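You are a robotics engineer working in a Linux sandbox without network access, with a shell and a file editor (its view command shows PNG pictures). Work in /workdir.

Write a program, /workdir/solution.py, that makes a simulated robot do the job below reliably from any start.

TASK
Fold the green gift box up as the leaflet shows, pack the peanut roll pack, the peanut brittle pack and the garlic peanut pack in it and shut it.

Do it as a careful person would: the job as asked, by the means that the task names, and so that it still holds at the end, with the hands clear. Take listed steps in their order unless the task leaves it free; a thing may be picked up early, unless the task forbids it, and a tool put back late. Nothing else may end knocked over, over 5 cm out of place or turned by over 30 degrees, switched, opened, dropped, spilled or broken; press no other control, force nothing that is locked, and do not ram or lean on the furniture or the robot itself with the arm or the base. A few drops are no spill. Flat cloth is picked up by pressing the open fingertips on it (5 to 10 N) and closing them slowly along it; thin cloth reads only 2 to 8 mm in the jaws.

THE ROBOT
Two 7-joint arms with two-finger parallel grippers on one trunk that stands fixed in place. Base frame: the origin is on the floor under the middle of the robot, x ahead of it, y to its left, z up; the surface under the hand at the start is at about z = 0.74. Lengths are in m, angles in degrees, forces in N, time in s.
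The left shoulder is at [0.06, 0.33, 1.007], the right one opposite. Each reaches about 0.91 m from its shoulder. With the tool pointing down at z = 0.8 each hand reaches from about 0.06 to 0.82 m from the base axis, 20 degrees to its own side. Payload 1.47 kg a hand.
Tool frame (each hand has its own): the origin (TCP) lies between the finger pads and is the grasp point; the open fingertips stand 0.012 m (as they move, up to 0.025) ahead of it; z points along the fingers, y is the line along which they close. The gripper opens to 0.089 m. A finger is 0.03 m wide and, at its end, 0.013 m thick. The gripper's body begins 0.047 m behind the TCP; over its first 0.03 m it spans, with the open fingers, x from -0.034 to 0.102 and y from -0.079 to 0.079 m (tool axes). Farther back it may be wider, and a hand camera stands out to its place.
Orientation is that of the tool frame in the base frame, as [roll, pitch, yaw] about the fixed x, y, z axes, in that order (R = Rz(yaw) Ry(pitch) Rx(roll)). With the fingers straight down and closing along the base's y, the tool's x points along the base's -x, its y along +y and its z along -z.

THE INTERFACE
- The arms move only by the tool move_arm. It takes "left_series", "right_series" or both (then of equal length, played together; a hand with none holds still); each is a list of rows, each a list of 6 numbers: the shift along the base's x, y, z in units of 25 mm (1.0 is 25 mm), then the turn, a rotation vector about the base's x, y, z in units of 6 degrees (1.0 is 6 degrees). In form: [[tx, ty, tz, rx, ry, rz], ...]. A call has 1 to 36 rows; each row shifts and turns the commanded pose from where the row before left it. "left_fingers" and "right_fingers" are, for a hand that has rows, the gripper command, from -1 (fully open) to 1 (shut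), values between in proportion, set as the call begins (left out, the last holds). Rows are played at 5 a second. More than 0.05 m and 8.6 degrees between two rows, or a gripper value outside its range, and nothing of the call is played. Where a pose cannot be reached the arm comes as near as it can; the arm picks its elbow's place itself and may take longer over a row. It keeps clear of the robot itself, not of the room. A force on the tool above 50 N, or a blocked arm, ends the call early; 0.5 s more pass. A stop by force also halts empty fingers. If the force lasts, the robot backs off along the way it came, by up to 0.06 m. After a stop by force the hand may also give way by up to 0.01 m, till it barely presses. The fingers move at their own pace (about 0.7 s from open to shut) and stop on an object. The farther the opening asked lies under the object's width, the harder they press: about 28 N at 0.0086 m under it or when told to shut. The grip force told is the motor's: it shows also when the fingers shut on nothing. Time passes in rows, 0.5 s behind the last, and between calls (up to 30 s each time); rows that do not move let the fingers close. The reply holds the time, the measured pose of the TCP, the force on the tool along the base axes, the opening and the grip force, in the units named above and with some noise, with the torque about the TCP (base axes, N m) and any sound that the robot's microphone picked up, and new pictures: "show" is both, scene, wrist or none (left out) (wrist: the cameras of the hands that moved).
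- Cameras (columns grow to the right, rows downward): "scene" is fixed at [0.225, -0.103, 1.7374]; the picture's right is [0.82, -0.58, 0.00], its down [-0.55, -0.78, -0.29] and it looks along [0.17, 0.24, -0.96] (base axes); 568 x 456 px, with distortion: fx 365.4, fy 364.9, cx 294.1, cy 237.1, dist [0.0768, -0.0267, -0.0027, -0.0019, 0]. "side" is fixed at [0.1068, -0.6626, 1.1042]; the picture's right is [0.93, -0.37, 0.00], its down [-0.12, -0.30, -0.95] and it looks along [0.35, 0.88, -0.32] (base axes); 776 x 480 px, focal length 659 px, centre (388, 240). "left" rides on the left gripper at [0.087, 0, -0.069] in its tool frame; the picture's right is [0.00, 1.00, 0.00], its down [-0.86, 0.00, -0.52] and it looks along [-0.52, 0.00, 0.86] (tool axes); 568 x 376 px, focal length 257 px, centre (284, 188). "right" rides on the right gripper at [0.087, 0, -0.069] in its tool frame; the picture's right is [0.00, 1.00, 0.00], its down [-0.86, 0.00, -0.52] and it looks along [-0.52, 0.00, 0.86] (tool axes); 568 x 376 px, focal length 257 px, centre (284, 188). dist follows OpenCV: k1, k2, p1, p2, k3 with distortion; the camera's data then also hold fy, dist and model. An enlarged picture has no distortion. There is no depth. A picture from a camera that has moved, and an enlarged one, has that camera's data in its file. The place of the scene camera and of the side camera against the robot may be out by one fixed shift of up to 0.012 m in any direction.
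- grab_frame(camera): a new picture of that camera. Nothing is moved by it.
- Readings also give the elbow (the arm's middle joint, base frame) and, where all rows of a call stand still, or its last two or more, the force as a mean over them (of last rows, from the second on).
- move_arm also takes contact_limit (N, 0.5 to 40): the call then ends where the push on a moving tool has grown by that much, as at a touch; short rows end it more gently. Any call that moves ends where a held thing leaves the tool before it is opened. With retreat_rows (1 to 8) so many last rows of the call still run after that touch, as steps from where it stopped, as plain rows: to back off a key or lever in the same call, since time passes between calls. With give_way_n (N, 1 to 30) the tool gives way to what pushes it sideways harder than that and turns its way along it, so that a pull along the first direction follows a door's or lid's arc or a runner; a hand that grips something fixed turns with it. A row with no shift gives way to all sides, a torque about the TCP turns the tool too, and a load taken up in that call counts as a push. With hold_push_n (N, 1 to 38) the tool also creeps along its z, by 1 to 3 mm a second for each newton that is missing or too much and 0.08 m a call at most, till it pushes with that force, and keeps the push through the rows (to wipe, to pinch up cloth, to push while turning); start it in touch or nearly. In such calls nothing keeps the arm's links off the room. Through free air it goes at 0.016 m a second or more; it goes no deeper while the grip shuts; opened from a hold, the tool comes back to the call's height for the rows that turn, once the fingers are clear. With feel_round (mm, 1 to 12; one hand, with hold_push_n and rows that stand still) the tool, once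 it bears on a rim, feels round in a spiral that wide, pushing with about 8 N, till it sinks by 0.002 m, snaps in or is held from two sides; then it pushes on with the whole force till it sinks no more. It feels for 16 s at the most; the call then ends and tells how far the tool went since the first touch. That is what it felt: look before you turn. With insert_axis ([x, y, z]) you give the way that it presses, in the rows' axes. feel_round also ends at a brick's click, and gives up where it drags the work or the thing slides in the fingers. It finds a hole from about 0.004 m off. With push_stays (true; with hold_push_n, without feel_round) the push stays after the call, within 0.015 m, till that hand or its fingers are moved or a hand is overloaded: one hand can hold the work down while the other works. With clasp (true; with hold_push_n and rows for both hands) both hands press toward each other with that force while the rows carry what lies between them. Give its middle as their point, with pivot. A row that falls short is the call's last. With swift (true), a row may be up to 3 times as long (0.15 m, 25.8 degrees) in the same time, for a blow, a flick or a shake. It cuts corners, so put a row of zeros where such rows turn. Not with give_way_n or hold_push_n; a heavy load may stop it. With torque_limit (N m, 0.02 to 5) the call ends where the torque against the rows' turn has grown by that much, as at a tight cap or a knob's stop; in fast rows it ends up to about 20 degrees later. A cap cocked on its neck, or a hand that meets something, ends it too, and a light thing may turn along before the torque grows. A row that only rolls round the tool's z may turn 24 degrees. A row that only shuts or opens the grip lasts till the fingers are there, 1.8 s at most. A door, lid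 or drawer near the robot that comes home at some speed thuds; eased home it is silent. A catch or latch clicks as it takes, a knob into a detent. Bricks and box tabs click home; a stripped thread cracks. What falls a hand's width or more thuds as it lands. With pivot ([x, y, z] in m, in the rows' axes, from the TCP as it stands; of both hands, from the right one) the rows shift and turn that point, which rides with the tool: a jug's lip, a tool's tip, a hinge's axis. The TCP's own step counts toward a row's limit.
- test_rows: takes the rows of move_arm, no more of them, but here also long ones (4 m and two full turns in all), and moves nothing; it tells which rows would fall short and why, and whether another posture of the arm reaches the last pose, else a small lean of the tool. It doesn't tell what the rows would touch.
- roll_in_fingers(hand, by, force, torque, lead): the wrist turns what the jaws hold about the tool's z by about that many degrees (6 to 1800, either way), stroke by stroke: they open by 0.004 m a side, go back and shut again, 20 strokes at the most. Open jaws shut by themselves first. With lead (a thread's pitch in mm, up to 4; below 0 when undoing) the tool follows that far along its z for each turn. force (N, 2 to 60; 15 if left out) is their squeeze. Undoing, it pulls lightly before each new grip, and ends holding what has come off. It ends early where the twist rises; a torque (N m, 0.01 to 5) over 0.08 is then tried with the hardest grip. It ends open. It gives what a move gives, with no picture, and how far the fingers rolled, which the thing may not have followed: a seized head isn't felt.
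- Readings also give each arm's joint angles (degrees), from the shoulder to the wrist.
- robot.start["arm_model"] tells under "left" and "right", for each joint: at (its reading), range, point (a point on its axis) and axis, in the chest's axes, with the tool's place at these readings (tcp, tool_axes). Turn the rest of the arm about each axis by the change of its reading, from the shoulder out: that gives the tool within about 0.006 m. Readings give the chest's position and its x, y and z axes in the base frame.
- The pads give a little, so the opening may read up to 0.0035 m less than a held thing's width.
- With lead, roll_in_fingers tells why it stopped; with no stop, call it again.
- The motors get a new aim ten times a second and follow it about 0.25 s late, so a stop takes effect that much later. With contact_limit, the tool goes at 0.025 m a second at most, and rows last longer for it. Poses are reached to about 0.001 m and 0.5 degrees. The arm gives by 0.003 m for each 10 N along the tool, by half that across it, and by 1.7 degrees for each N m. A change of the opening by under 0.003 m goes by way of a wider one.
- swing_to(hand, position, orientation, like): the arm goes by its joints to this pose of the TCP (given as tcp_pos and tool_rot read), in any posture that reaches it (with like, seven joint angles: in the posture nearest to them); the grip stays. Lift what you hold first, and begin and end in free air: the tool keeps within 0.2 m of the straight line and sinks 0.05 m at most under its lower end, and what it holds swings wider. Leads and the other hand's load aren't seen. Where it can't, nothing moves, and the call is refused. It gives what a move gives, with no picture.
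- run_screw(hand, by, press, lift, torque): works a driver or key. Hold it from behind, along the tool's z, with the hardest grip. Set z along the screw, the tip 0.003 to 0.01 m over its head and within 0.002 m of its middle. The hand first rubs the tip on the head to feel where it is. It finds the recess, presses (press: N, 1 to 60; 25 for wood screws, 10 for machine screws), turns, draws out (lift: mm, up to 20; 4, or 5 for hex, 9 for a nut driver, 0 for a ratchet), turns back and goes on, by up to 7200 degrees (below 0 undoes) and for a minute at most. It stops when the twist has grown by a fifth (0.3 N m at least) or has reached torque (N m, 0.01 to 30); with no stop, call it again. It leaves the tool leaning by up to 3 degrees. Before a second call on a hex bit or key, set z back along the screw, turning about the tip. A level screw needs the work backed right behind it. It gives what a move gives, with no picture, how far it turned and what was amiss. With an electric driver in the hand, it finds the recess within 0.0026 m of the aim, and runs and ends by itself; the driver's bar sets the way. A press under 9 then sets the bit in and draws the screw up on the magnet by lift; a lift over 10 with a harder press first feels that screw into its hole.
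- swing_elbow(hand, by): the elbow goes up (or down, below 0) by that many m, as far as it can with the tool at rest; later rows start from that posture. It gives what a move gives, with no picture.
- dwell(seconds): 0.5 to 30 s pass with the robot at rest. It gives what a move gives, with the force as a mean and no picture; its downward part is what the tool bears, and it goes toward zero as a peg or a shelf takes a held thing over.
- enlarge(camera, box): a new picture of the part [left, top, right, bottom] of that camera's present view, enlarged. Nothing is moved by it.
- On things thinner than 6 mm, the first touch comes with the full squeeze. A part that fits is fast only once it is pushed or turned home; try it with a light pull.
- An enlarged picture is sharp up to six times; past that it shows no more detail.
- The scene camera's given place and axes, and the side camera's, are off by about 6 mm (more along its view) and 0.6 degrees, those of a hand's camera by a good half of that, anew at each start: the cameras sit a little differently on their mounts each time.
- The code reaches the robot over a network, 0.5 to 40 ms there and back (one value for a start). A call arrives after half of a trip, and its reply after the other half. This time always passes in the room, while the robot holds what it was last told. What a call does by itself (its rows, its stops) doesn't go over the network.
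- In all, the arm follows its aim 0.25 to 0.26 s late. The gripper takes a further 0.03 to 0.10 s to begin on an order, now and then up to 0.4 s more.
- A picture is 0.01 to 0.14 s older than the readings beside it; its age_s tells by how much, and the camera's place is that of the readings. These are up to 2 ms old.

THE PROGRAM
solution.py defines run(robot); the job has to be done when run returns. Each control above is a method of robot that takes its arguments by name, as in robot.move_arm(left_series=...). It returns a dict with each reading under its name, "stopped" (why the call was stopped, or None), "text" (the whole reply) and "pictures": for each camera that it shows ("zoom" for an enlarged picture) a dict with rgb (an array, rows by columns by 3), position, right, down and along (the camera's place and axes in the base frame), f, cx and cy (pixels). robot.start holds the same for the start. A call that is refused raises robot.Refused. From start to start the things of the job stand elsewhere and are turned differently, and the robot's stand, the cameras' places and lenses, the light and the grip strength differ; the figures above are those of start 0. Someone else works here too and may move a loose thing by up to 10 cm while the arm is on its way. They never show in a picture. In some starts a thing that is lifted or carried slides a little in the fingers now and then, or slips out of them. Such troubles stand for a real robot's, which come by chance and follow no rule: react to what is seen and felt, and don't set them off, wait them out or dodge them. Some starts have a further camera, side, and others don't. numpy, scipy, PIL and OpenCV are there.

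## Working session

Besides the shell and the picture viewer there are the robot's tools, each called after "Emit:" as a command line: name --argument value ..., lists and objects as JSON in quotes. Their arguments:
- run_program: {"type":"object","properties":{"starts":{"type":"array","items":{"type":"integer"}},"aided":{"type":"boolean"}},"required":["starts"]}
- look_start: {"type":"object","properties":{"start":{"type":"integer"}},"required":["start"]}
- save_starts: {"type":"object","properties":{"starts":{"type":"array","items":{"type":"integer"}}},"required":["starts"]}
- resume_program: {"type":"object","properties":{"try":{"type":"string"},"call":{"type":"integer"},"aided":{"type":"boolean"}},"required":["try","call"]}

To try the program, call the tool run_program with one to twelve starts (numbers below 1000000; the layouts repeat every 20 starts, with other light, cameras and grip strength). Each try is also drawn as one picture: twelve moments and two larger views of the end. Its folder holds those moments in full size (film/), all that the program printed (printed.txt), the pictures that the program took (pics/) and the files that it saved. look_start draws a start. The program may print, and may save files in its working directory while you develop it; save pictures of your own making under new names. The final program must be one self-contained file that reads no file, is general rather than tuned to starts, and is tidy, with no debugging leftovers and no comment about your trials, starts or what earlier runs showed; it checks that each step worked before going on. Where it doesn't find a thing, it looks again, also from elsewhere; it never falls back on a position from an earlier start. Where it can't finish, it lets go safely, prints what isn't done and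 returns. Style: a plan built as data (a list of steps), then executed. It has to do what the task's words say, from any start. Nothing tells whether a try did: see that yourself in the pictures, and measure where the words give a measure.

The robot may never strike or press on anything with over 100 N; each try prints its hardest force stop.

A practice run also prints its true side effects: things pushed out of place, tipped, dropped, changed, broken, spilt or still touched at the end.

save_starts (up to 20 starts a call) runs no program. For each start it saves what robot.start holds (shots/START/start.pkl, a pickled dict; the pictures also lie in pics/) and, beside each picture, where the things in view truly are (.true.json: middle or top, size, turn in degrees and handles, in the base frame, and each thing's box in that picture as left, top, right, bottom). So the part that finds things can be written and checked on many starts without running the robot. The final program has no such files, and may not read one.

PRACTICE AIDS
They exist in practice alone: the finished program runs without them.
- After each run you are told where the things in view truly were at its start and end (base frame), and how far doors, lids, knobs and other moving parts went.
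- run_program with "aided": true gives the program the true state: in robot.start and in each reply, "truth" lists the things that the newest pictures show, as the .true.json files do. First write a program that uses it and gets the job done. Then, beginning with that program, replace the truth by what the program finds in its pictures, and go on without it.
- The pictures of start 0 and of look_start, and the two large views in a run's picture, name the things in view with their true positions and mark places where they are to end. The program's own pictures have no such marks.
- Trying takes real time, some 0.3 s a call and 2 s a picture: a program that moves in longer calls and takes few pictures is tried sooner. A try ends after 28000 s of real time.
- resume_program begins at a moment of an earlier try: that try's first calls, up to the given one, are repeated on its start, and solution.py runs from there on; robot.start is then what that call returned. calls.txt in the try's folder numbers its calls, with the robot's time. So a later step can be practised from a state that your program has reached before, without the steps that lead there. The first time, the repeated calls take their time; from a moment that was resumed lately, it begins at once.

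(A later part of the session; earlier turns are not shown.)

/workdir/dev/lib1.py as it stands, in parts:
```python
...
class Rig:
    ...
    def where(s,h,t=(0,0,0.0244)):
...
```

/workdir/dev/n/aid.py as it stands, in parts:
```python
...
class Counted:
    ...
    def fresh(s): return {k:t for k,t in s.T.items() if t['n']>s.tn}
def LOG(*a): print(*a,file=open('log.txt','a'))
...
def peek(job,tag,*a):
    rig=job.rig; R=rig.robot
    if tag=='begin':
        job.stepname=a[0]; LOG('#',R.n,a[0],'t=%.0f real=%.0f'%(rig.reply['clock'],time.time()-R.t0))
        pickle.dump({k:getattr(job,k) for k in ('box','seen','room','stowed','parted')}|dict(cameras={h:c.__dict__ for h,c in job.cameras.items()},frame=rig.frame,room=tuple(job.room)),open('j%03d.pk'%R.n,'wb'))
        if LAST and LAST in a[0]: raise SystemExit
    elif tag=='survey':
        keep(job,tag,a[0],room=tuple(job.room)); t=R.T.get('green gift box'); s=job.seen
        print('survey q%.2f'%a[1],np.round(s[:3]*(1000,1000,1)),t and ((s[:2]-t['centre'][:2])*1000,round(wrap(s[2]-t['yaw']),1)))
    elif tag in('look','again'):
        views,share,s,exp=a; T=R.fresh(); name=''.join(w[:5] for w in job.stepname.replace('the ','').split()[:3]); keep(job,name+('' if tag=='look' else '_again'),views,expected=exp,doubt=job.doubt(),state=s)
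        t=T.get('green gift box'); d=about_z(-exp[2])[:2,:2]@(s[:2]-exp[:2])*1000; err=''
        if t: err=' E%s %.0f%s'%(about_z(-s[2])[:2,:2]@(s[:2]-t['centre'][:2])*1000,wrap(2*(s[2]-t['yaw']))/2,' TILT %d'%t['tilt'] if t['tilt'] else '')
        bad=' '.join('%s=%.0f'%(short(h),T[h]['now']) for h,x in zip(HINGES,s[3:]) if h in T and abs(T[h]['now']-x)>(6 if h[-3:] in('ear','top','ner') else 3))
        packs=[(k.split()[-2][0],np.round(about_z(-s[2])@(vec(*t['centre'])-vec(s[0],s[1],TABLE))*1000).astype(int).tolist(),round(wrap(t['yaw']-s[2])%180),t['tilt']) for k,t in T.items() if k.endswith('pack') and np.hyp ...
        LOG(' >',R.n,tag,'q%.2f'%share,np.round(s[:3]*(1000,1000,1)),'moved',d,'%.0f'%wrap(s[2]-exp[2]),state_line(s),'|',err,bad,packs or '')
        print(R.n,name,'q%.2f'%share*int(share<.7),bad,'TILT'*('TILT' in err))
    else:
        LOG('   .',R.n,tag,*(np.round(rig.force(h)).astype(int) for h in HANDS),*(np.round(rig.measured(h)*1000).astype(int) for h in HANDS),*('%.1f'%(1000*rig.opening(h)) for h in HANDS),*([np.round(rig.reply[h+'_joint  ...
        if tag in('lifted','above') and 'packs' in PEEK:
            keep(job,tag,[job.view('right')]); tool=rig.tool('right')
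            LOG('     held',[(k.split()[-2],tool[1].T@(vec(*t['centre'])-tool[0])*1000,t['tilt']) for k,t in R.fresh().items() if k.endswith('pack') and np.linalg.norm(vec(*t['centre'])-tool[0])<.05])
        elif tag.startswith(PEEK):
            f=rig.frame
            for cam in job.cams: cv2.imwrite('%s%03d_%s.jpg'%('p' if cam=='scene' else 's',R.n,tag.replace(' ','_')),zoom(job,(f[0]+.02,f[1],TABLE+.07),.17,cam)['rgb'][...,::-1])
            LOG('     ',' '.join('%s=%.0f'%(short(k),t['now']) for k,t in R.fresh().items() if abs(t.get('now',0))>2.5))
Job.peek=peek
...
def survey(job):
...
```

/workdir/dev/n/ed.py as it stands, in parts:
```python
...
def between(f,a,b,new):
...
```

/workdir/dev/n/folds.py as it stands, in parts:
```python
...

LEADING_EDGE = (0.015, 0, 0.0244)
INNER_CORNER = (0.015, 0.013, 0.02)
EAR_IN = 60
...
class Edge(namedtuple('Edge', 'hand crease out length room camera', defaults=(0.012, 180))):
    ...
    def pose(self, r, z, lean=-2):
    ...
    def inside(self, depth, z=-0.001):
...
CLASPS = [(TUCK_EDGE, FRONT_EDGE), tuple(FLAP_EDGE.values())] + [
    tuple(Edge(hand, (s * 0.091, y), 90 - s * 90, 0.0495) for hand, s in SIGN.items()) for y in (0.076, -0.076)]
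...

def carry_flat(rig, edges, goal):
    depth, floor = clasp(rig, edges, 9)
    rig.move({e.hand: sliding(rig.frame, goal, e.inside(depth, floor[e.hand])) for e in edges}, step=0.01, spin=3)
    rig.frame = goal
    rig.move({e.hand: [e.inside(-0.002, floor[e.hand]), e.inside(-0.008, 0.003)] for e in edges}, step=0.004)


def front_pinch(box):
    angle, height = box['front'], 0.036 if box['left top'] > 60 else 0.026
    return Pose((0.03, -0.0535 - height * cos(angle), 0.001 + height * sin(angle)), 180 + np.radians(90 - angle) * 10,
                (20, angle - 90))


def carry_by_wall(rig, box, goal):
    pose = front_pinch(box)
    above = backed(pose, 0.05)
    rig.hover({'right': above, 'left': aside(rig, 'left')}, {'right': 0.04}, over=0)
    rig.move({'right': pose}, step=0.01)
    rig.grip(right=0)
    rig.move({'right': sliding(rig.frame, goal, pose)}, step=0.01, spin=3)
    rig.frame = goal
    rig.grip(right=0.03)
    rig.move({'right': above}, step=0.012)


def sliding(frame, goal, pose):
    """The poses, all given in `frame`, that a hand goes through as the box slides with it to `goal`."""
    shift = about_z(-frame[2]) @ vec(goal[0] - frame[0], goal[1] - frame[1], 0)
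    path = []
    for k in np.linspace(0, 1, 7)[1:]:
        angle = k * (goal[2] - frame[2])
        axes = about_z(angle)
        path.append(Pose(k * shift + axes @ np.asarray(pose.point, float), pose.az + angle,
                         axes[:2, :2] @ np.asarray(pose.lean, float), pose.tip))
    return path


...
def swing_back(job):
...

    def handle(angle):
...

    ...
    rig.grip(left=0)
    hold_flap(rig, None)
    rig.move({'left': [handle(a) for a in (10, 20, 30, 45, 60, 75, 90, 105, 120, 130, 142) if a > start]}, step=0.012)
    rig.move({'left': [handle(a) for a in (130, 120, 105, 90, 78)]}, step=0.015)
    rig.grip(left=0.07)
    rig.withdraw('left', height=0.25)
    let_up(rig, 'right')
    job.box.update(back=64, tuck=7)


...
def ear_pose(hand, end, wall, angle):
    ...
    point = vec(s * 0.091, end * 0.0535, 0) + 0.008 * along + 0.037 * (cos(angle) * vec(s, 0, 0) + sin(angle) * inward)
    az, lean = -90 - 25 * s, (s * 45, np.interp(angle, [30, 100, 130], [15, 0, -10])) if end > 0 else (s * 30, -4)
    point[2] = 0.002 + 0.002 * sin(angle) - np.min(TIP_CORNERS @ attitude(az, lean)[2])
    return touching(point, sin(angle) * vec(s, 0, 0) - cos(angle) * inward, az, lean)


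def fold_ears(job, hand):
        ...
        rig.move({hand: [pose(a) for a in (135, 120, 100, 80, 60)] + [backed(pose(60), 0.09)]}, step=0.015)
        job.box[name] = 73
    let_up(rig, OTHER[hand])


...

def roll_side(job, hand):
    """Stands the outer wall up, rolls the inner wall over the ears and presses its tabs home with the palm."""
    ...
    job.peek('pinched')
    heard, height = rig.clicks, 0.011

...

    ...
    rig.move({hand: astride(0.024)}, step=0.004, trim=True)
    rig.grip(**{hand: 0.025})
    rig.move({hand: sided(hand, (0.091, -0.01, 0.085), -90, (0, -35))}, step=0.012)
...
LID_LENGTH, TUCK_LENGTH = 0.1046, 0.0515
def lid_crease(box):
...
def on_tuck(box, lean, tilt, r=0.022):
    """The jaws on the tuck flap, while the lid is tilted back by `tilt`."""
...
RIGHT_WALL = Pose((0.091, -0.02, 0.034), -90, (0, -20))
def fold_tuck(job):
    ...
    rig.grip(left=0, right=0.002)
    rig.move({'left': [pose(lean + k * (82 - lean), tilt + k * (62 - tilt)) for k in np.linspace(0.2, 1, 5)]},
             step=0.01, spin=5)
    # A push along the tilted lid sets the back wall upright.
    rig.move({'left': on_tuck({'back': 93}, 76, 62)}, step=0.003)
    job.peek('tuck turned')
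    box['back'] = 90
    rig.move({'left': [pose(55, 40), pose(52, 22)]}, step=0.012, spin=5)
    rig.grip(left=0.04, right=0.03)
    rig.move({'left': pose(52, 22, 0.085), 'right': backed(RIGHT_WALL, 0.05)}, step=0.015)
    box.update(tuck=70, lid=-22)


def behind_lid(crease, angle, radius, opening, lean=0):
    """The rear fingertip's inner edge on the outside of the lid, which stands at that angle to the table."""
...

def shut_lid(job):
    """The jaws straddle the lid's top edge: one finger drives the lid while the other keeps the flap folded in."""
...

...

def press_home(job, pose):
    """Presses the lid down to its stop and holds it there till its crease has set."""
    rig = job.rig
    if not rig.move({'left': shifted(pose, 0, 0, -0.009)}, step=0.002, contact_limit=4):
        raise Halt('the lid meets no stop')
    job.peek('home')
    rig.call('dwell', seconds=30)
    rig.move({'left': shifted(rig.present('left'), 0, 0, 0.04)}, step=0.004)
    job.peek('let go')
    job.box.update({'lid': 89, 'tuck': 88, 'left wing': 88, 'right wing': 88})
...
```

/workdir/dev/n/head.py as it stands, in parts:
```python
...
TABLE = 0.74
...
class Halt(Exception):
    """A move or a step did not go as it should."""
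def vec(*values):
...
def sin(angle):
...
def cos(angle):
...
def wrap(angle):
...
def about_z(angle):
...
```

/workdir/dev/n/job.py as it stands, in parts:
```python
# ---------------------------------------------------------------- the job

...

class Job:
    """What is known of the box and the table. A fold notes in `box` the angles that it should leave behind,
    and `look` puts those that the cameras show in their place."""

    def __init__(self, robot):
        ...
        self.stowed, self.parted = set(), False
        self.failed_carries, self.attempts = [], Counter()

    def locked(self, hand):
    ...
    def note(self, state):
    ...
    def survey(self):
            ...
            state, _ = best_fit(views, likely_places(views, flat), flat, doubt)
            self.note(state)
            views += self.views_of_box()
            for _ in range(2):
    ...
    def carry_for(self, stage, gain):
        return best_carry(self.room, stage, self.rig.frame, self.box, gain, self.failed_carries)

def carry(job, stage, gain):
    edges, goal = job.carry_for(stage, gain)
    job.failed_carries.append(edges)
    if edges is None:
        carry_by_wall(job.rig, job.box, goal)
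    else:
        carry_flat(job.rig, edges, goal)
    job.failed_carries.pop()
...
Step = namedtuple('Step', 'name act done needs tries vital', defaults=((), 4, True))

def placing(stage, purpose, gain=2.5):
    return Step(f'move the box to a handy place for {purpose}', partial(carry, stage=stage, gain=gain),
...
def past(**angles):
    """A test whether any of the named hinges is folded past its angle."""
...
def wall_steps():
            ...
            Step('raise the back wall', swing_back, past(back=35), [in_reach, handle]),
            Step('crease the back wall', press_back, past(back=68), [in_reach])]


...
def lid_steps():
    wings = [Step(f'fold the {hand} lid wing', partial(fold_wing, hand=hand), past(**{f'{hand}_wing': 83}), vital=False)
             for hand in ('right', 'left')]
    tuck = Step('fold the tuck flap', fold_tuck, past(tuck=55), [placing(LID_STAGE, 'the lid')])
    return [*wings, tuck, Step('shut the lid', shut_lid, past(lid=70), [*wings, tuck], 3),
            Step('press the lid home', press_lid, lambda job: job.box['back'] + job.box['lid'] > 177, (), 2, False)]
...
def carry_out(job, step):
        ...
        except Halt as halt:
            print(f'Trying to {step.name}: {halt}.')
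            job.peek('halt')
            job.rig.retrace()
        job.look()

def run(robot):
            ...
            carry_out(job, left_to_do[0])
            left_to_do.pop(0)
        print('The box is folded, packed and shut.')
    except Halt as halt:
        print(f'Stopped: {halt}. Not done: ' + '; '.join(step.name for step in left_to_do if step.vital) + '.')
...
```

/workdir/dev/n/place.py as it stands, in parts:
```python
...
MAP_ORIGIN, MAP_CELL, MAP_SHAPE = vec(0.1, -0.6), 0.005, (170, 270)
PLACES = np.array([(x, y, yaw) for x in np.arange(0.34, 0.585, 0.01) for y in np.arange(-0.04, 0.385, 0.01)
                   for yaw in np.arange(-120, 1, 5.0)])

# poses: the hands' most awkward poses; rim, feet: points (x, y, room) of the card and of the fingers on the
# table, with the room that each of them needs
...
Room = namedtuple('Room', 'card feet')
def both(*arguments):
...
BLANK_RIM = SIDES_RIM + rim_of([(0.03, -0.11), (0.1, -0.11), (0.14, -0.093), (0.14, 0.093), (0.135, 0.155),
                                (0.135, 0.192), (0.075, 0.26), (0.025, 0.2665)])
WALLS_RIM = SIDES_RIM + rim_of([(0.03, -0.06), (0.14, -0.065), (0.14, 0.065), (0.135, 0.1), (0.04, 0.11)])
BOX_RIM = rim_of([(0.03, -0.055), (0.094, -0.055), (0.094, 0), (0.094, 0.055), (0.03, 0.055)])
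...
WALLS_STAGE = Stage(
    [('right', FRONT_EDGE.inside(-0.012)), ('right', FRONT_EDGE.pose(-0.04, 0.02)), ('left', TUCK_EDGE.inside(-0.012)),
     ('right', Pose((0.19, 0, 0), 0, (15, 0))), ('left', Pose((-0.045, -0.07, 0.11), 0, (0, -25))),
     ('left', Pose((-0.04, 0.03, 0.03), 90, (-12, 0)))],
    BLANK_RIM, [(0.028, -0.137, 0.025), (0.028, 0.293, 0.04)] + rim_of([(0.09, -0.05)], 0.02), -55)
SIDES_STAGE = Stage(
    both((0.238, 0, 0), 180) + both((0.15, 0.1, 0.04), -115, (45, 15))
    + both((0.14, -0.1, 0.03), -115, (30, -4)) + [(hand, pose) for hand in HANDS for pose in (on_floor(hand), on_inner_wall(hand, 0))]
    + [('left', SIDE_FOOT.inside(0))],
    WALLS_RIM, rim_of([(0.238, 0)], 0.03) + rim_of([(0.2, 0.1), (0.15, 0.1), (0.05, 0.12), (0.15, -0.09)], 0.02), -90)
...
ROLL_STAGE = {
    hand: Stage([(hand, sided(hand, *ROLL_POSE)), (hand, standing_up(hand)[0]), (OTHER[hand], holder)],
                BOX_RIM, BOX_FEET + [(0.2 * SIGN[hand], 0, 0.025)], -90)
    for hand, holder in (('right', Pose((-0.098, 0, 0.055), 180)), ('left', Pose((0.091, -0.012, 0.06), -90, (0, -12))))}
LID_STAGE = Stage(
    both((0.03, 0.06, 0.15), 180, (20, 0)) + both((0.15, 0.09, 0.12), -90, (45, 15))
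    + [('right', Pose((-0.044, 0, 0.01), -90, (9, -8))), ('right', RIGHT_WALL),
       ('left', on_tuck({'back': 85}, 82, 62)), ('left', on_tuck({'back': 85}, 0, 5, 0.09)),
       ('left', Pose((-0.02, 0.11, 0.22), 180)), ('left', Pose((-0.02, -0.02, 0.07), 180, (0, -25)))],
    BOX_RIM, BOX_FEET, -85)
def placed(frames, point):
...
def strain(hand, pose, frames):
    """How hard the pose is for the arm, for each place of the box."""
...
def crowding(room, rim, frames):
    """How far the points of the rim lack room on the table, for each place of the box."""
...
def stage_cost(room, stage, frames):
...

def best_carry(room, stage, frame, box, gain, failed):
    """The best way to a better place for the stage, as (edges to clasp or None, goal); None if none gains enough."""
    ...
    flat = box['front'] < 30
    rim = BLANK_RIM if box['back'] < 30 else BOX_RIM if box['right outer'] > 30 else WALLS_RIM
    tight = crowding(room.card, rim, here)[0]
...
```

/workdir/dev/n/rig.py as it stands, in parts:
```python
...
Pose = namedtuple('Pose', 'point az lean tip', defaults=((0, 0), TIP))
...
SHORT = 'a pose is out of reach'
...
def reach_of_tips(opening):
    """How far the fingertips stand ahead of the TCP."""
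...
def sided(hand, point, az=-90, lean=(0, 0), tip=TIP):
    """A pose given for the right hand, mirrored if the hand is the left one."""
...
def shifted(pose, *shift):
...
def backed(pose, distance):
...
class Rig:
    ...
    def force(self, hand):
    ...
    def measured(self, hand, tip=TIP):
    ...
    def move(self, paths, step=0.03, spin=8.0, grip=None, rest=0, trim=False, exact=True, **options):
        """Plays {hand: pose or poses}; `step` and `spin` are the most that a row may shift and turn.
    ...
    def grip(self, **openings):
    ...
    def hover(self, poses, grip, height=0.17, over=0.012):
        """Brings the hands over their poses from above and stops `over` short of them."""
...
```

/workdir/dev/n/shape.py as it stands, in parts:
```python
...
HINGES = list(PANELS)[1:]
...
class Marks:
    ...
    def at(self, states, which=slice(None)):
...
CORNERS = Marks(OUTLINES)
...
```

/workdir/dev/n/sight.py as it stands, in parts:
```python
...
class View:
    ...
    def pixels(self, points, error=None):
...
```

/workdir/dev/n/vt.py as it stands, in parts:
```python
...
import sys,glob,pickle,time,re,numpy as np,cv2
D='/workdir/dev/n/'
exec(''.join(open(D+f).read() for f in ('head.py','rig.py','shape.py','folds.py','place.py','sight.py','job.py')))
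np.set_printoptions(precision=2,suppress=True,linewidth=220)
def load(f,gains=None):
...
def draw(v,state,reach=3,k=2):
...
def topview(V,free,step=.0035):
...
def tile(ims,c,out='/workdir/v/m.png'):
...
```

View /workdir/v/m.png

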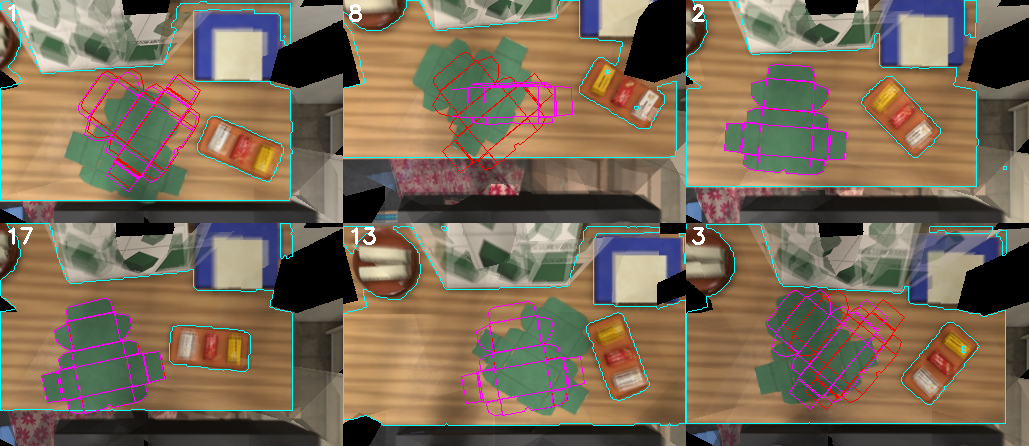

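```bash
cd /workdir; grep -i -A1 "lid\b.*\[" runs/057_start8/printed.txt | tail -26 | cut -c1-200; ls runs/057_start8/*.jpg | tail -22 | xargs -n1 basename | tr '\n' ' '; cat > /tmp/b.py <<'E'
exec(open('dev/n/vt.py').read())
ims=[]
d=load('runs/059_start13/k243*'); ims+=[draw(v,d['state'],k=1.5)[40:440,120:740] for v in d['views']]
d=load('runs/059_start3/k342*'); ims+=[draw(v,d['state'],k=2.5)[150:550,400:1020] for v in d['views']]
tile(ims,2)
E
python3 /tmp/b.py
```

```text
 > 17 wing back=84 LT=87 LW=76 lid=4 RBE=89 RFE=89 RI=93 RO=90 RT=86 RW=153 | off -2.7 -6.0 yaw -1.6 | F [-1  1  4] [1 1 0]
 > 28 right wing back=84 LI=93 LO=90 LT=87 LW=76 RFE=89 RI=93 RO=90 RT=86 RW=84 | off -1.5 -4.9 yaw -1.2 | F [-1  0  0] [0 1 1]
 > 36 wing back=84 LT=87 LW=76 lid=5 RBE=89 RFE=89 RI=93 RO=90 RT=86 RW=154 tuck=-3 | off -1.8 -3.5 yaw -1.5 | F [-2  1  7] [ 1 -1  1]
 > 46 right wing back=84 LFE=89 LI=93 LO=90 LT=87 LW=76 RFE=89 RO=90 RT=86 RW=87 | off -0.2 -3.0 yaw -1.2 | F [1 0 0] [ 0  1 -1]
 > 54 wing back=84 LBE=89 LFE=89 LI=93 LO=90 LT=87 LW=153 lid=6 RT=86 RW=87 tuck=-4 | off 1.9 -2.3 yaw 1.2 | F [ 0 -1 -1] [0 1 7]
 > 64 left wing back=84 LFE=89 LI=93 LO=90 LT=86 LW=91 RFE=89 RO=90 RT=86 RW=87 | off 0.9 -1.1 yaw 0.6 | F [0 0 0] [ 0  0 -1]
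 > 72 tuck turned back=83 front=87 LBE=89 LW=90 lid=-56 RBE=90 RFE=90 RI=94 RO=90 RT=86 tuck=145 | off -0.8 -0.6 yaw 0.2 | F [-1 -1  2] [0 1 1]
 > 83 tuck back=74 LFE=89 LI=93 LO=90 LT=86 LW=90 lid=-20 RFE=90 RO=90 RT=85 RW=87 tuck=68 | off 0.0 0.0 yaw 0.0 [('r', [-61, -1, 12], 90, 0), ('b', [58, -2, 12], 89, 0), ('p', [-1, -6, 12], 89, 0)] |
 > 91 lid caught back=84 front=87 LW=90 lid=-34 RBE=90 RFE=90 RI=95 RO=90 RT=85 RW=87 tuck=132 | off 0.7 -0.8 yaw -0.1 | F [0 1 3] [0 0 0]
 > 97 lid free back=84 front=87 LBE=89 LI=93 LO=90 LT=86 LW=90 lid=19 RT=84 RW=87 tuck=102 | off 0.7 -0.7 yaw 0.1 | F [ 0 -1  1] [0 0 0]
 > 100 lid back=84 front=87 LBE=89 LFE=89 LI=93 LO=90 LT=86 LW=90 lid=42 RW=87 tuck=107 | off 0.7 -0.7 yaw 0.1 | F [0 1 1] [ 0  0 -1]
 > 103 lid back=84 front=87 LBE=89 LFE=89 LI=93 LO=90 LT=86 LW=90 lid=53 RW=88 tuck=112 | off 0.7 -0.7 yaw 0.1 | F [-1  1  2] [ 0  0 -1]
 > 106 lid back=84 front=87 LBE=89 LFE=89 LI=93 LO=90 LT=86 LW=90 lid=68 RW=88 tuck=110 | off 0.5 -0.3 yaw -0.1 | F [ 0 -1  2] [0 0 0]
 > 109 lid back=84 front=87 LBE=89 LFE=89 LI=93 LO=90 LT=86 LW=90 lid=76 RW=88 tuck=102 | off 0.4 -1.3 yaw -0.1 | F [ 0 -1  0] [ 1  0 -1]
 > 113 home back=84 front=87 LBE=89 LFE=89 LI=93 LO=90 LT=86 LW=90 lid=95 RT=84 tuck=84 | off 0.5 -21.9 yaw 3.4 | F [1 1 1] [0 0 0]
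 > 116 home back=84 front=87 LBE=89 LFE=89 LI=93 LO=90 LT=86 LW=90 lid=97 RT=84 tuck=82 | off 0.5 -21.9 yaw 3.4 | F [0 0 0] [ 1  0 -1]
 > 119 home back=84 front=87 LBE=89 LFE=89 LI=93 LO=90 LT=86 LW=90 lid=98 RT=84 tuck=81 | off 0.5 -21.9 yaw 3.4 | F [0 0 6] [0 1 0]
 > 122 home back=84 front=87 LBE=89 LFE=89 LI=93 LO=90 LT=86 LW=90 lid=98 RT=84 tuck=80 | off 0.7 -21.9 yaw 3.5 | F [-4 -4 16] [0 0 0]
 > 126 let go back=84 front=87 LBE=89 LFE=89 LI=93 LO=90 LT=86 LW=90 lid=91 RT=84 tuck=87 | off 0.7 -21.9 yaw 3.5 | F [0 0 0] [0 0 0]
 > 134 shut LBE=89 LI=93 LO=90 LT=86 LW=90 lid=91 RFE=89 RI=95 RO=90 RT=84 RW=88 | off 0.9 -21.8 yaw 3.4 [('r', [-61, -26, 12], 93, 0), ('b', [59, -19, 12], 93, 0), ('p', [-1, -27, 12], 93, 0)] | F [1
END 134 989.9
p105_lid.jpg p108_lid.jpg p112_home.jpg p115_home.jpg p118_home.jpg p121_home.jpg p125_let_go.jpg s016_wing.jpg s035_wing.jpg s053_wing.jpg s071_tuck_turned.jpg s090_lid_caught.jpg s096_lid_free.jpg s099_lid.jpg s102_lid.jpg s105_lid.jpg s108_lid.jpg s112_home.jpg s115_home.jpg s118_home.jpg s121_home.jpg s125_let_go.jpg 
```

View /workdir/v/m.png

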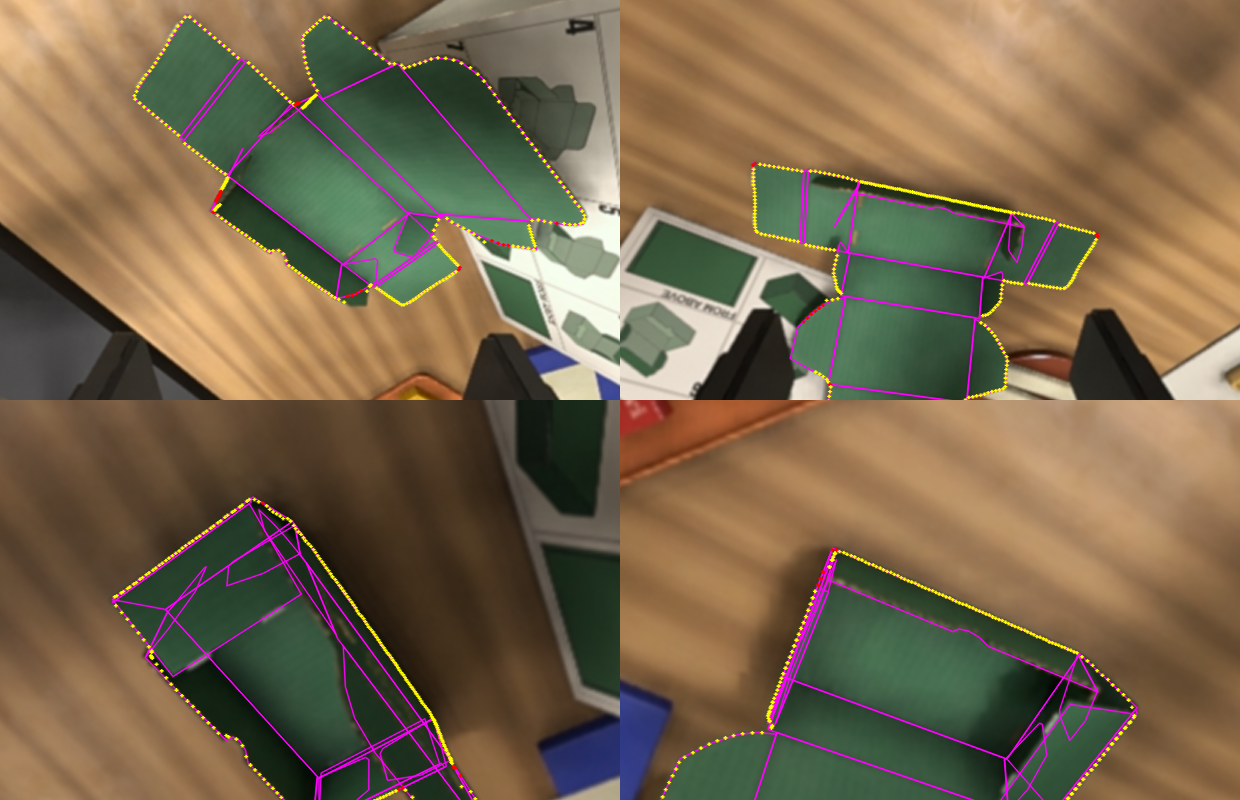

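```bash
cd /workdir; ls runs/059_start1/*.jpg | xargs -n1 basename | tr '\n' ' '; grep "^ > 5[1-7]\|^ > 604" runs/059_start1/log.txt | sed 's/.*|//' | cut -c1-160; grep -A1 " 597 let" runs/059_start1/log.txt | tail -1;  cat > /tmp/b.py <<'E'
exec(open('dev/n/vt.py').read())
ims=[]
for f in ('k577*','k604*'):
    d=load('runs/059_start1/'+f)
    for v in d['views']:
        c=(v.pixels(vec(*d['state'][:2],TABLE+.07))*2).astype(int); im=np.pad(draw(v,d['state'],k=2),((200,200),(200,200),(0,0))); ims.append(im[c[1]+20:c[1]+380,c[0]:c[0]+400])
for f in ('runs/059_start1/p597_let_go.jpg','runs/057_start8/s108_lid.jpg'): ims.append(cv2.resize(cv2.imread(f),(400,360)))
tile(ims,3)
E
python3 /tmp/b.py
```

```text
p553_halt.jpg p597_let_go.jpg p606_halt.jpg p616_halt.jpg p644_let_go.jpg s554_halt.jpg s598_let_go.jpg s607_halt.jpg s617_halt.jpg s645_let_go.jpg   E[-0.4  0.9] 0  [('r', [-56, 1, 12], 90, 0), ('b', [58, 1, 12], 90, 0), ('p', [0, 2, 12], 90, 0)]
  E[-1.4  1. ] -0 LW=-1 [('r', [-56, 1, 12], 89, 0), ('b', [58, -1, 12], 90, 0), ('p', [1, 1, 12], 89, 0)]
  E[-2.   1.4] -0 LW=87 [('r', [-56, 0, 12], 89, 0), ('b', [58, 0, 12], 89, 0), ('p', [0, 1, 12], 89, 0)]
  E[-1.9  1.6] 0 LW=87 [('r', [-56, 1, 12], 90, 0), ('b', [58, -1, 12], 89, 0), ('p', [0, 1, 12], 90, 0)]
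  E[-1.6  1. ] 0 T=74 [('r', [-56, 1, 12], 90, 0), ('b', [58, 0, 12], 89, 0), ('p', [-1, 1, 12], 90, 0)]
  E[-1.   1.2] 0 L=54 T=59 [('r', [-56, 2, 12], 90, 0), ('b', [57, 1, 12], 89, 0), ('p', [-1, 2, 12], 90, 0)]
      LO=90 LT=87 LI=92 LW=88 LFE=89 B=90 L=54 RW=90 RT=84 F=84 T=59
```

View /workdir/v/m.png

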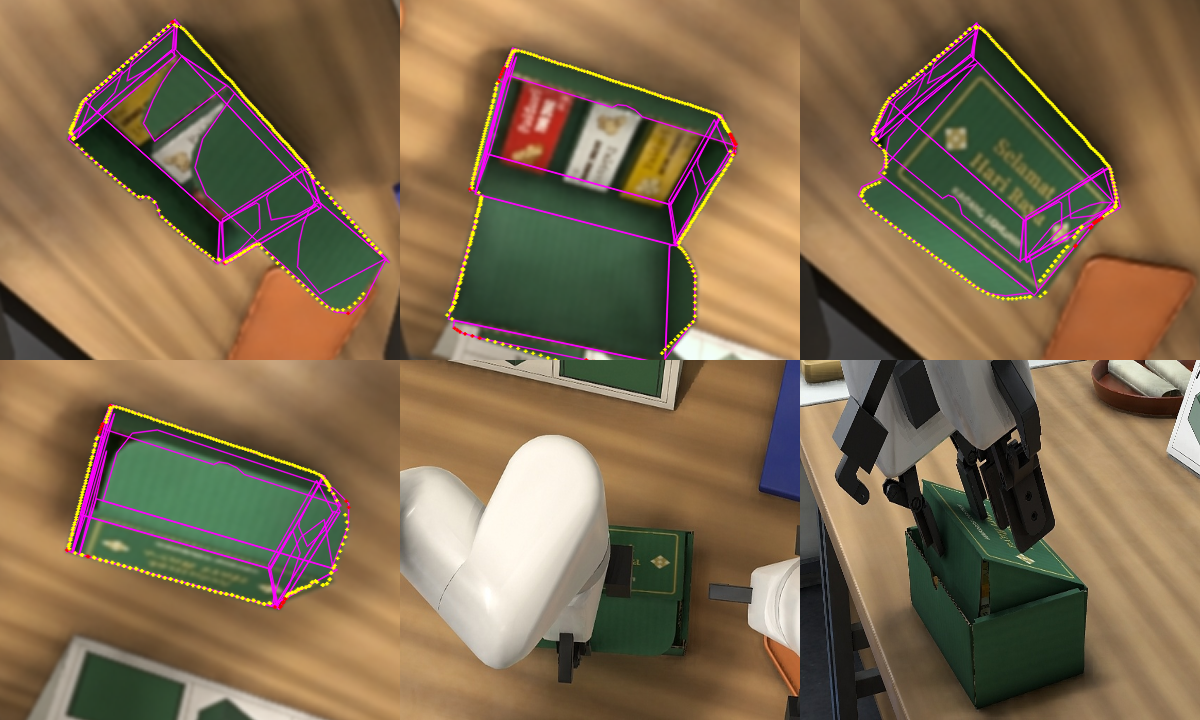

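```bash
cd /workdir; cat > /tmp/e.py <<'E'
import sys; sys.path.insert(0,'/workdir/dev/n'); from ed import *
between('place.py',"PLACES = np.array(","# poses: the hands",'''GRID = np.stack(np.meshgrid(np.arange(0.28, 0.645, 0.01), np.arange(-0.1, 0.425, 0.01), np.arange(-140, 21, 5.0),
                            indexing='ij'), axis=-1)
PLACES = GRID.reshape(-1, 3)

''')
sub('place.py',("both((0.14, -0.1, 0.03), -115, (30, -4))","both((0.14, -0.1, 0.03), -90, (30, -4))"))
between('place.py',"def best_carry(",None,'''def cheapest_ways(toll, start):
    """For each place of the grid, the least sum of tolls on a way there from the start."""
    total = np.full(toll.shape, 1e9)
    total[start] = toll[start]
    for _ in range(60):
        total = np.minimum(total, ndimage.minimum_filter(total, 3) + toll)
    return total


def way_back(total, cell):
    """The places from the start to that cell."""
    cells = [np.array(cell)]
    while total[tuple(cells[-1])] > total.min():
        corner = np.maximum(cells[-1] - 1, 0)
        near = total[tuple(slice(low, middle + 2) for low, middle in zip(corner, cells[-1]))]
        cells.append(corner + np.unravel_index(np.argmin(near), near.shape))
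    return GRID[tuple(np.transpose(cells[::-1]))]


def best_carry(room, stage, frame, box, gain, failed, shunned):
    """The best way to a better place for the stage, as (edges to clasp or None, places); None if none gains enough.

    `failed` are the clasps that did not work and `shunned` the places where a pose was out of reach.
    """
    def cost_at(frames):
        return stage_cost(room, stage, frames) + sum(
            (gain + 6) * np.exp(-np.sum(((frames - place) / (0.03, 0.03, 8)) ** 2, axis=1)) for place in shunned)

    cost, now = cost_at(PLACES), cost_at(np.array([frame]))[0]
    if cost.min() > now - gain:
        return None
    flat = box['front'] < 30
    rim = BLANK_RIM if box['back'] < 30 else BOX_RIM if box['right outer'] > 30 else WALLS_RIM
    apart = np.linalg.norm((PLACES - frame) / (0.01, 0.01, 5), axis=1)
    tight, start = crowding(room.card, rim, PLACES), np.unravel_index(np.argmin(apart), GRID.shape[:3])
    ways = []
    for edges in CLASPS if flat else [None]:
        poses = [(e.hand, e.inside(-e.room)) for e in edges] if flat else [('right', front_pinch(box))]
        feet = [(*pose.point[:2], 0.018) for _, pose in poses] if flat else []
        toll = 0.1 * sum(strain(hand, pose, PLACES) for hand, pose in poses) + 0.02 + 0.002 * apart
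        toll += 0.3 * (tight + crowding(room.feet, feet, PLACES))
        total = cheapest_ways(toll.reshape(GRID.shape[:3]), start)
        worth = np.where(cost < now - gain, cost + total.ravel() + 30 * failed.count(edges), np.inf)
        ways.append((worth.min(), edges, way_back(total, np.unravel_index(np.argmin(worth), total.shape))))
    worth, edges, way = min(ways, key=lambda option: option[0])
    if worth > now + 20:
        return None
    way = ndimage.uniform_filter1d(np.r_[[frame] * 2, way[1:-1], [way[-1]] * 3], 5, axis=0, mode='nearest')
    return edges, [tuple(place) for place in way[::-2][::-1]]


''')
sub('folds.py',
("LEADING_EDGE = (0.015, 0, 0.0244)\n",""),
("def carry_flat(rig, edges, goal):","def carry_flat(rig, edges, way):"),
("""sliding(rig.frame, goal, e.inside(depth, floor[e.hand])) for e in edges}, step=0.01, spin=3)
    rig.frame = goal""","""sliding(rig.frame, way, e.inside(depth, floor[e.hand])) for e in edges}, step=0.012, spin=4)
    rig.frame = way[-1]"""),
("def carry_by_wall(rig, box, goal):","def carry_by_wall(rig, box, way):"),
("""sliding(rig.frame, goal, pose)}, step=0.01, spin=3)
    rig.frame = goal""","""sliding(rig.frame, way, pose)}, step=0.012, spin=4)
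    rig.frame = way[-1]"""),
("""    az, lean = -90 - 25 * s, (s * 45, np.interp(angle, [30, 100, 130], [15, 0, -10])) if end > 0 else (s * 30, -4)
""","""    az, lean = -90, (s * 30, -4)
    if end > 0:
        az, lean = -90 - 25 * s, (s * 45, np.interp(angle, [30, 100, 130], [15, 0, -10]))
"""),
("""        job.box[name] = 73
""","""        job.box[name] = 75
        job.peek('ear')
"""),
("""    rig.move({'left': [handle(a) for a in (10, 20, 30, 45, 60, 75, 90, 105, 120, 130, 142) if a > start]}, step=0.012)
    rig.move({'left': [handle(a) for a in (130, 120, 105, 90, 78)]}, step=0.015)
""","""    job.peek('swing')
    rig.move({'left': [handle(a) for a in (10, 20, 30, 45, 60, 75, 90, 105, 117, 130) if a > start]}, step=0.012)
    job.peek('swing')
    rig.move({'left': [handle(a) for a in (117, 105, 90, 75)]}, step=0.015)
"""),
("job.box.update(back=64, tuck=7)","job.box.update(back=60, tuck=7)"),
)
between('folds.py',"def sliding(frame","# -------------------------------------------------",'''def sliding(frame, way, pose):
    """The poses, all given in `frame`, that a hand goes through as the box slides with it along the way."""
    path = []
    for x, y, yaw in way:
        shift, axes = about_z(-frame[2]) @ vec(x - frame[0], y - frame[1], 0), about_z(yaw - frame[2])
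        path.append(Pose(shift + axes @ np.asarray(pose.point, float), pose.az + yaw - frame[2],
                         axes[:2, :2] @ np.asarray(pose.lean, float), pose.tip))
    return path


''')
between('folds.py',"    heard, height = rig.clicks, 0.011","    rig.grip(**{hand: 0.025})",'''    clicked = press_tabs(job, hand)
''')
sub('folds.py',("def roll_side(job, hand):",'''def press_tabs(job, hand):
    """Presses on the wall's top with the palm, while the fingers keep the inner wall over the slots."""
    rig, heard = job.rig, job.rig.clicks

    def astride(z, y=0.028):
        return sided(hand, (0.0912, y, z), -90, (0, -40))

    for attempt, y in enumerate((0.028, 0.028, 0.018)):
        height = 0.011
        if attempt:
            rig.move({hand: astride(0.022, y)}, step=0.002, grip={hand: 0.008})
            rig.grip(**{hand: 0})
            job.peek('roll squeezed')
            rig.grip(**{hand: 0.0044})
        rig.move({hand: astride(height, y)}, step=0.002)
        rig.grip(**{hand: 0.0044})
        while rig.clicks < heard + 2 and height > -0.012:
            spare = 44 - np.linalg.norm(rig.force(hand))
            job.peek('press')
            if spare < 2:
                break
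            height -= min(0.008, spare * 0.0003)
            rig.move({hand: astride(height, y)}, step=0.002, rest=2)
        job.peek('pressed' if rig.clicks >= heard + 2 else 'roll stuck')
        rig.move({hand: astride(0.024, y)}, step=0.004, trim=True)
        if rig.clicks >= heard + 2:
            break
    return rig.clicks > heard


def roll_side(job, hand):'''),
("""    rig.move({'left': [pose(lean + k * (82 - lean), tilt + k * (62 - tilt)) for k in np.linspace(0.2, 1, 5)]},
             step=0.01, spin=5)""","""    rig.move({'left': [pose(lean + k * (72 - lean), tilt + k * (62 - tilt)) for k in np.linspace(0.2, 1, 5)]},
             step=0.01, spin=5, exact=False)"""),
("on_tuck({'back': 93}, 76, 62)}, step=0.003)","on_tuck({'back': 93}, 68, 62)}, step=0.003, exact=False)"),
("[pose(55, 40), pose(52, 22)]","[pose(52, 40), pose(46, 22)]"),
("pose(52, 22, 0.085)","pose(46, 22, 0.085)"),
("box.update(tuck=70, lid=-22)","box.update(tuck=68, lid=-20)"))
between('folds.py',"def shut_lid(job):","def press_home(",'''def on_flap(crease, angle, fold, opening):
    """The front fingertip on the tuck flap, which is folded by `fold` on a lid that stands at `angle`."""
    top = crease + vec(-0.02, -LID_LENGTH * cos(angle), LID_LENGTH * sin(angle))
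    point = top + vec(0, -0.034 * cos(angle - fold), 0.034 * sin(angle - fold) + 0.008 * max(sin(angle - fold), 0))
    return Pose(point, 180, (0, 0), (0, -opening / 2, reach_of_tips(opening)))


def shut_lid(job):
    """The jaws straddle the lid's top edge: one finger drives the lid while the other keeps the flap folded in."""
    rig, box = job.rig, job.box
    start, fold, crease = 180 - box['back'] - box['lid'], box['tuck'], lid_crease({'back': 90})

    def astride(angle, lean, fold):
        return behind_lid(crease, angle, LID_LENGTH - 0.04 * sin(fold - angle - lean) / sin(fold), 0.04, lean)

    # Lid and flap give way together, so the finger on the flap has to go forward as it goes down.
    catch = [on_flap(lid_crease(box) * (1 - k) + crease * k, start + k * (76 - start), fold + k * (102 - fold), 0.044)
             for k in np.linspace(0, 1, 5)]
    rig.hover({'left': shifted(catch[0], 0, 0.004, 0.02), 'right': backed(RIGHT_WALL, 0.05)},
              {'left': 0.044, 'right': 0.035}, height=0.24, over=0.005)
    rig.move({'right': RIGHT_WALL}, step=0.012)
    rig.grip(right=0.002)
    rig.move({'left': catch[:3]}, step=0.006)
    job.peek('lid caught')
    rig.move({'left': catch[3:]}, step=0.006)
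    rig.move({'left': astride(76, 2, 110)}, step=0.005, grip={'left': 0.04})
    job.peek('lid held')
    rig.grip(right=0.03)
    rig.move({'right': [backed(RIGHT_WALL, 0.05), shifted(backed(RIGHT_WALL, 0.07), 0.1, 0, 0.05)]}, step=0.02)
    for part in (((68, 6, 113), (57, 12, 116), (45, 20, 120)), ((35, 25, 121), (28, 25, 120)), ((21, 22, 114),)):
        if rig.move({'left': [astride(*way) for way in part]}, step=0.005, spin=4, contact_limit=6):
            raise Halt('a wing or the flap does not go into the box')
        job.peek('lid')
    for opening, lean in ((0.05, 12), (0.062, 6), (0.074, 3)):
        rig.move({'left': behind_lid(crease, 19, 0.066, opening, lean)}, step=0.004, grip={'left': opening})
    press_home(job, behind_lid(crease, 0, 0.07, 0.074))


''')
sub('folds.py',("""    job.peek('home')
""","""    job.peek('lid home')
    if rig.measured('left', pose.tip)[2] > pose.point[2] + 0.006:
        raise Halt('the lid stops too high')
"""),("step=0.002, contact_limit=4):\n        raise Halt('the lid meets","step=0.003, contact_limit=5):\n        raise Halt('the lid meets"),("job.peek('let go')","job.peek('lid let go')"))
sub('job.py',
("self.failed_carries, self.attempts = [], Counter()","self.failed_carries, self.shunned, self.attempts = [], [], Counter()"),
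("self.box, gain, self.failed_carries)","self.box, gain, self.failed_carries, self.shunned)"),
("edges, goal = job.carry_for","edges, way = job.carry_for"),("job.box, goal)","job.box, way)"),("edges, goal)","edges, way)"),
("""            print(f'Trying to {step.name}: {halt}.')
""","""            print(f'Trying to {step.name}: {halt}.')
            if str(halt) == SHORT:
                job.shunned.append(job.rig.frame)
"""),
("""            left_to_do.pop(0)
""","""            left_to_do.pop(0)
            job.shunned.clear()
"""),
("def placing(stage, purpose, gain=2.5):","def placing(stage, purpose, gain=3):"),
("Step('crease the back wall', press_back, past(back=68), [in_reach])]","Step('crease the back wall', press_back,\n                 lambda job: job.attempts['crease the back wall'] and job.box['back'] > 66, [in_reach])]"),
("""        self.note(state)
        if self.locked('left') and""","""        if np.linalg.norm(state[:2] - expected[:2]) > 0.015:
            # Ears hardly show in the pictures, but one that jams pushes the box along.
            state[EARS] = np.minimum(state[EARS], self.seen[EARS])
        self.note(state)
        if self.locked('left') and"""),
("\n\nclass Job:","\nEARS = [3 + i for i, name in enumerate(HINGES) if name.endswith('ear')]\n\n\nclass Job:"),
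("""    wings = [Step(f'fold the {hand} lid wing', partial(fold_wing, hand=hand), past(**{f'{hand}_wing': 83}), vital=False)
             for hand in ('right', 'left')]
    tuck = Step('fold the tuck flap', fold_tuck, past(tuck=55), [placing(LID_STAGE, 'the lid')])
""","""    in_reach = placing(LID_STAGE, 'the lid', 20)
    wings = [Step(f'fold the {hand} lid wing', partial(fold_wing, hand=hand), past(**{f'{hand}_wing': 82}), [in_reach])
             for hand in ('right', 'left')]
    tuck = Step('fold the tuck flap', fold_tuck, past(tuck=52), [in_reach])
"""),
("past(lid=70), [*wings, tuck], 3)","past(lid=70), [*wings, tuck, in_reach], 3)"))
sub('aid.py',("        print(R.n,name,'q%.2f'%share*int(share<.7),bad,'TILT'*('TILT' in err))\n",""),
("print('survey q%.2f'","LOG('survey q%.2f'"),
("""for k,t in R.fresh().items() if abs(t.get('now',0))>2.5))""","""for k,t in R.fresh().items() if abs(t.get('now',0))>2.5 and not (k[-3:] in('ear','ner','ter') and 88<t['now']<91)),*[(about_z(-f[2])[:2,:2]@(vec(*t['centre'][:2])-f[:2])*1000,round(wrap(2*(t['yaw']-f[2]))/2)) for k,t in R.fresh().items() if k=='green gift box'])"""),
("LOG('     ',' '.join","LOG('   =',R.n,' '.join"))
E
python3 /tmp/e.py; cat > dev/n/plantest.py <<'E'
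exec(open('/workdir/dev/n/vt.py').read())
import os
ims=[]; 
for s in map(int,sys.argv[1:]):
    fs=sorted(glob.glob(f'/workdir/runs/0[5-9]*_start{s}/k*survey.pk2'))
    if not fs: continue
    d=load(fs[-1]); room=Room(*d['room']); im=topview(d['views'],room.feet>0); st=d['seen']; frame=(st[0],st[1],wrap(st[2]+60)-60)
    def px(P): return np.c_[(.65-P[:,1])/.0035,(.9-P[:,0])/.0035]
    box=dict.fromkeys(HINGES,0.); out=f'{s} {np.round(frame,2)}'
    for name,stage,upd,c in (('W',WALLS_STAGE,{},(0,0,255)),('S',SIDES_STAGE,dict(front=76,back=76),(255,0,255)),('R',ROLL_STAGE['right'],{'right outer':45},0),('L',ROLL_STAGE['left'],{},0),('P',LID_STAGE,{'left top':88},(255,255,255))):
        box.update(upd)
        for k in range(3):
            t=time.time(); r=best_carry(room,stage,frame,box,3,[],[])
            if r is None: break
            e,way=r; W=np.array(way); rim=BLANK_RIM if box['back']<30 else BOX_RIM if box['right outer']>30 else WALLS_RIM
            clear=min(ndimage.map_coordinates(room.card,((placed(W[1:],p)-MAP_ORIGIN)/MAP_CELL).T,order=1).min() for p in rim) if len(W)>1 else 1
            frame=way[-1]; out+=' |%s%s %.0f,%.0f,%.0f'%(name,'' if e is None else CLASPS.index(e),frame[0]*100,frame[1]*100,frame[2])+(' gap%.0f'%(clear*1000))*int(clear<.01)
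            if e is not None:
                out+=' st%.0f'%max(strain(x.hand,x.inside(0),W).max() for x in e)
                for x in e: cv2.polylines(im,[np.round(px(placed(W,x.inside(0).point))).astype('i4')],False,(0,255,255),1)
        out+=' c%.0f'%stage_cost(room,stage,np.array([frame]))[0]
        if c:
            S=np.r_[frame,[box[h] if name!='P' else 90 for h in HINGES]]
            for poly in np.split(px(CORNERS.at(S)),CORNERS.breaks): cv2.polylines(im,[np.round(poly).astype('i4')],True,c,1)
    print(out); cv2.putText(im,str(s),(5,20),0,.7,(255,255,255),2); ims.append(im)
tile(ims,4)
E
time python3 dev/n/plantest.py 0 1 2 3 4 6 7 8 9 10 11 13 15 16 17
```

```text
0 [ 0.47  0.22 19.53] |W0 46,15,-40 st0 c3 |S 53,18,-85 c8 c0 |L 56,14,-75 c2 |P 51,12,-85 c2
1 [   0.33    0.21 -108.94] |W2 41,11,-40 gap8 st70 c5 |S 53,18,-85 c8 |R 52,17,-85 c0 |L 52,10,-75 c3 |P 49,11,-80 c1
2 [  0.41   0.3  -94.46] |W0 46,19,-40 gap6 st65 c7 |S 50,28,-90 gap4 c34 |R 55,24,-80 c0 |L 55,16,-75 c4 |P 51,13,-80 c3
3 [  0.4    0.2  -75.77] |W2 42,11,-45 gap6 st26 c3 |S 53,9,-90 c2 |R 51,9,-90 c0 |L 50,2,-85 c1 c1
4 [   0.46    0.09 -110.13] |W2 45,9,-55 st0 c0 |S 54,9,-90 c2 c0 |L 59,3,-85 c0 |P 48,5,-85 c0
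6 [  0.43   0.17 -48.75] |W0 46,11,-45 st0 c0 |S 54,8,-90 c2 c0 |L 54,6,-80 c0 |P 49,6,-85 c0
7 [  0.41   0.18 -22.64] |W0 43,12,-35 gap10 st0 c4 |S 53,18,-85 c8 |R 52,16,-85 c0 |L 52,10,-75 c3 |P 45,6,-85 c1
8 [  0.56   0.14 -26.07] |W0 47,11,-50 st0 c0 |S 54,6,-90 c2 c0 |L 55,2,-85 c0 |P 48,5,-85 c0
9 [  0.54   0.12 -51.58] |W0 46,10,-50 st2 c0 |S 54,6,-90 c2 c0 |L 55,2,-85 c0 |P 48,5,-85 c0
10 [  0.4    0.12 -26.87] |W0 43,12,-40 st0 c3 |S 53,9,-90 c2 c2 |L 52,2,-85 c0 c2
11 [  0.38   0.04 -56.38] |W0 45,10,-50 st0 c0 |S 54,6,-90 c2 c0 |L 55,2,-85 c0 |P 48,5,-85 c0
13 [   0.38   -0.   -121.29] |W2 43,10,-40 gap8 st26 c3 |S 53,7,-90 c2 |R 52,7,-90 c0 |L 52,-2,-90 c0 |P 47,4,-85 c0
15 [  0.42   0.13 -35.16] |W0 46,11,-50 st0 c0 |S 54,6,-90 c2 c0 |L 55,2,-85 c0 |P 48,5,-85 c0
16 [  0.37   0.07 -78.61] |W0 44,11,-45 st2 c1 |S 54,6,-90 c2 c0 |L 55,2,-85 c0 |P 48,5,-85 c0
17 [  0.36   0.29 -78.28] |W0 45,22,-40 gap5 st90 c27 |S 50,31,-90 c48 |R 55,21,-85 c0 |L 53,19,-70 c6 |P 50,18,-85 c8
real	0m41.404s
user	0m41.251s
sys	0m0.124s
```

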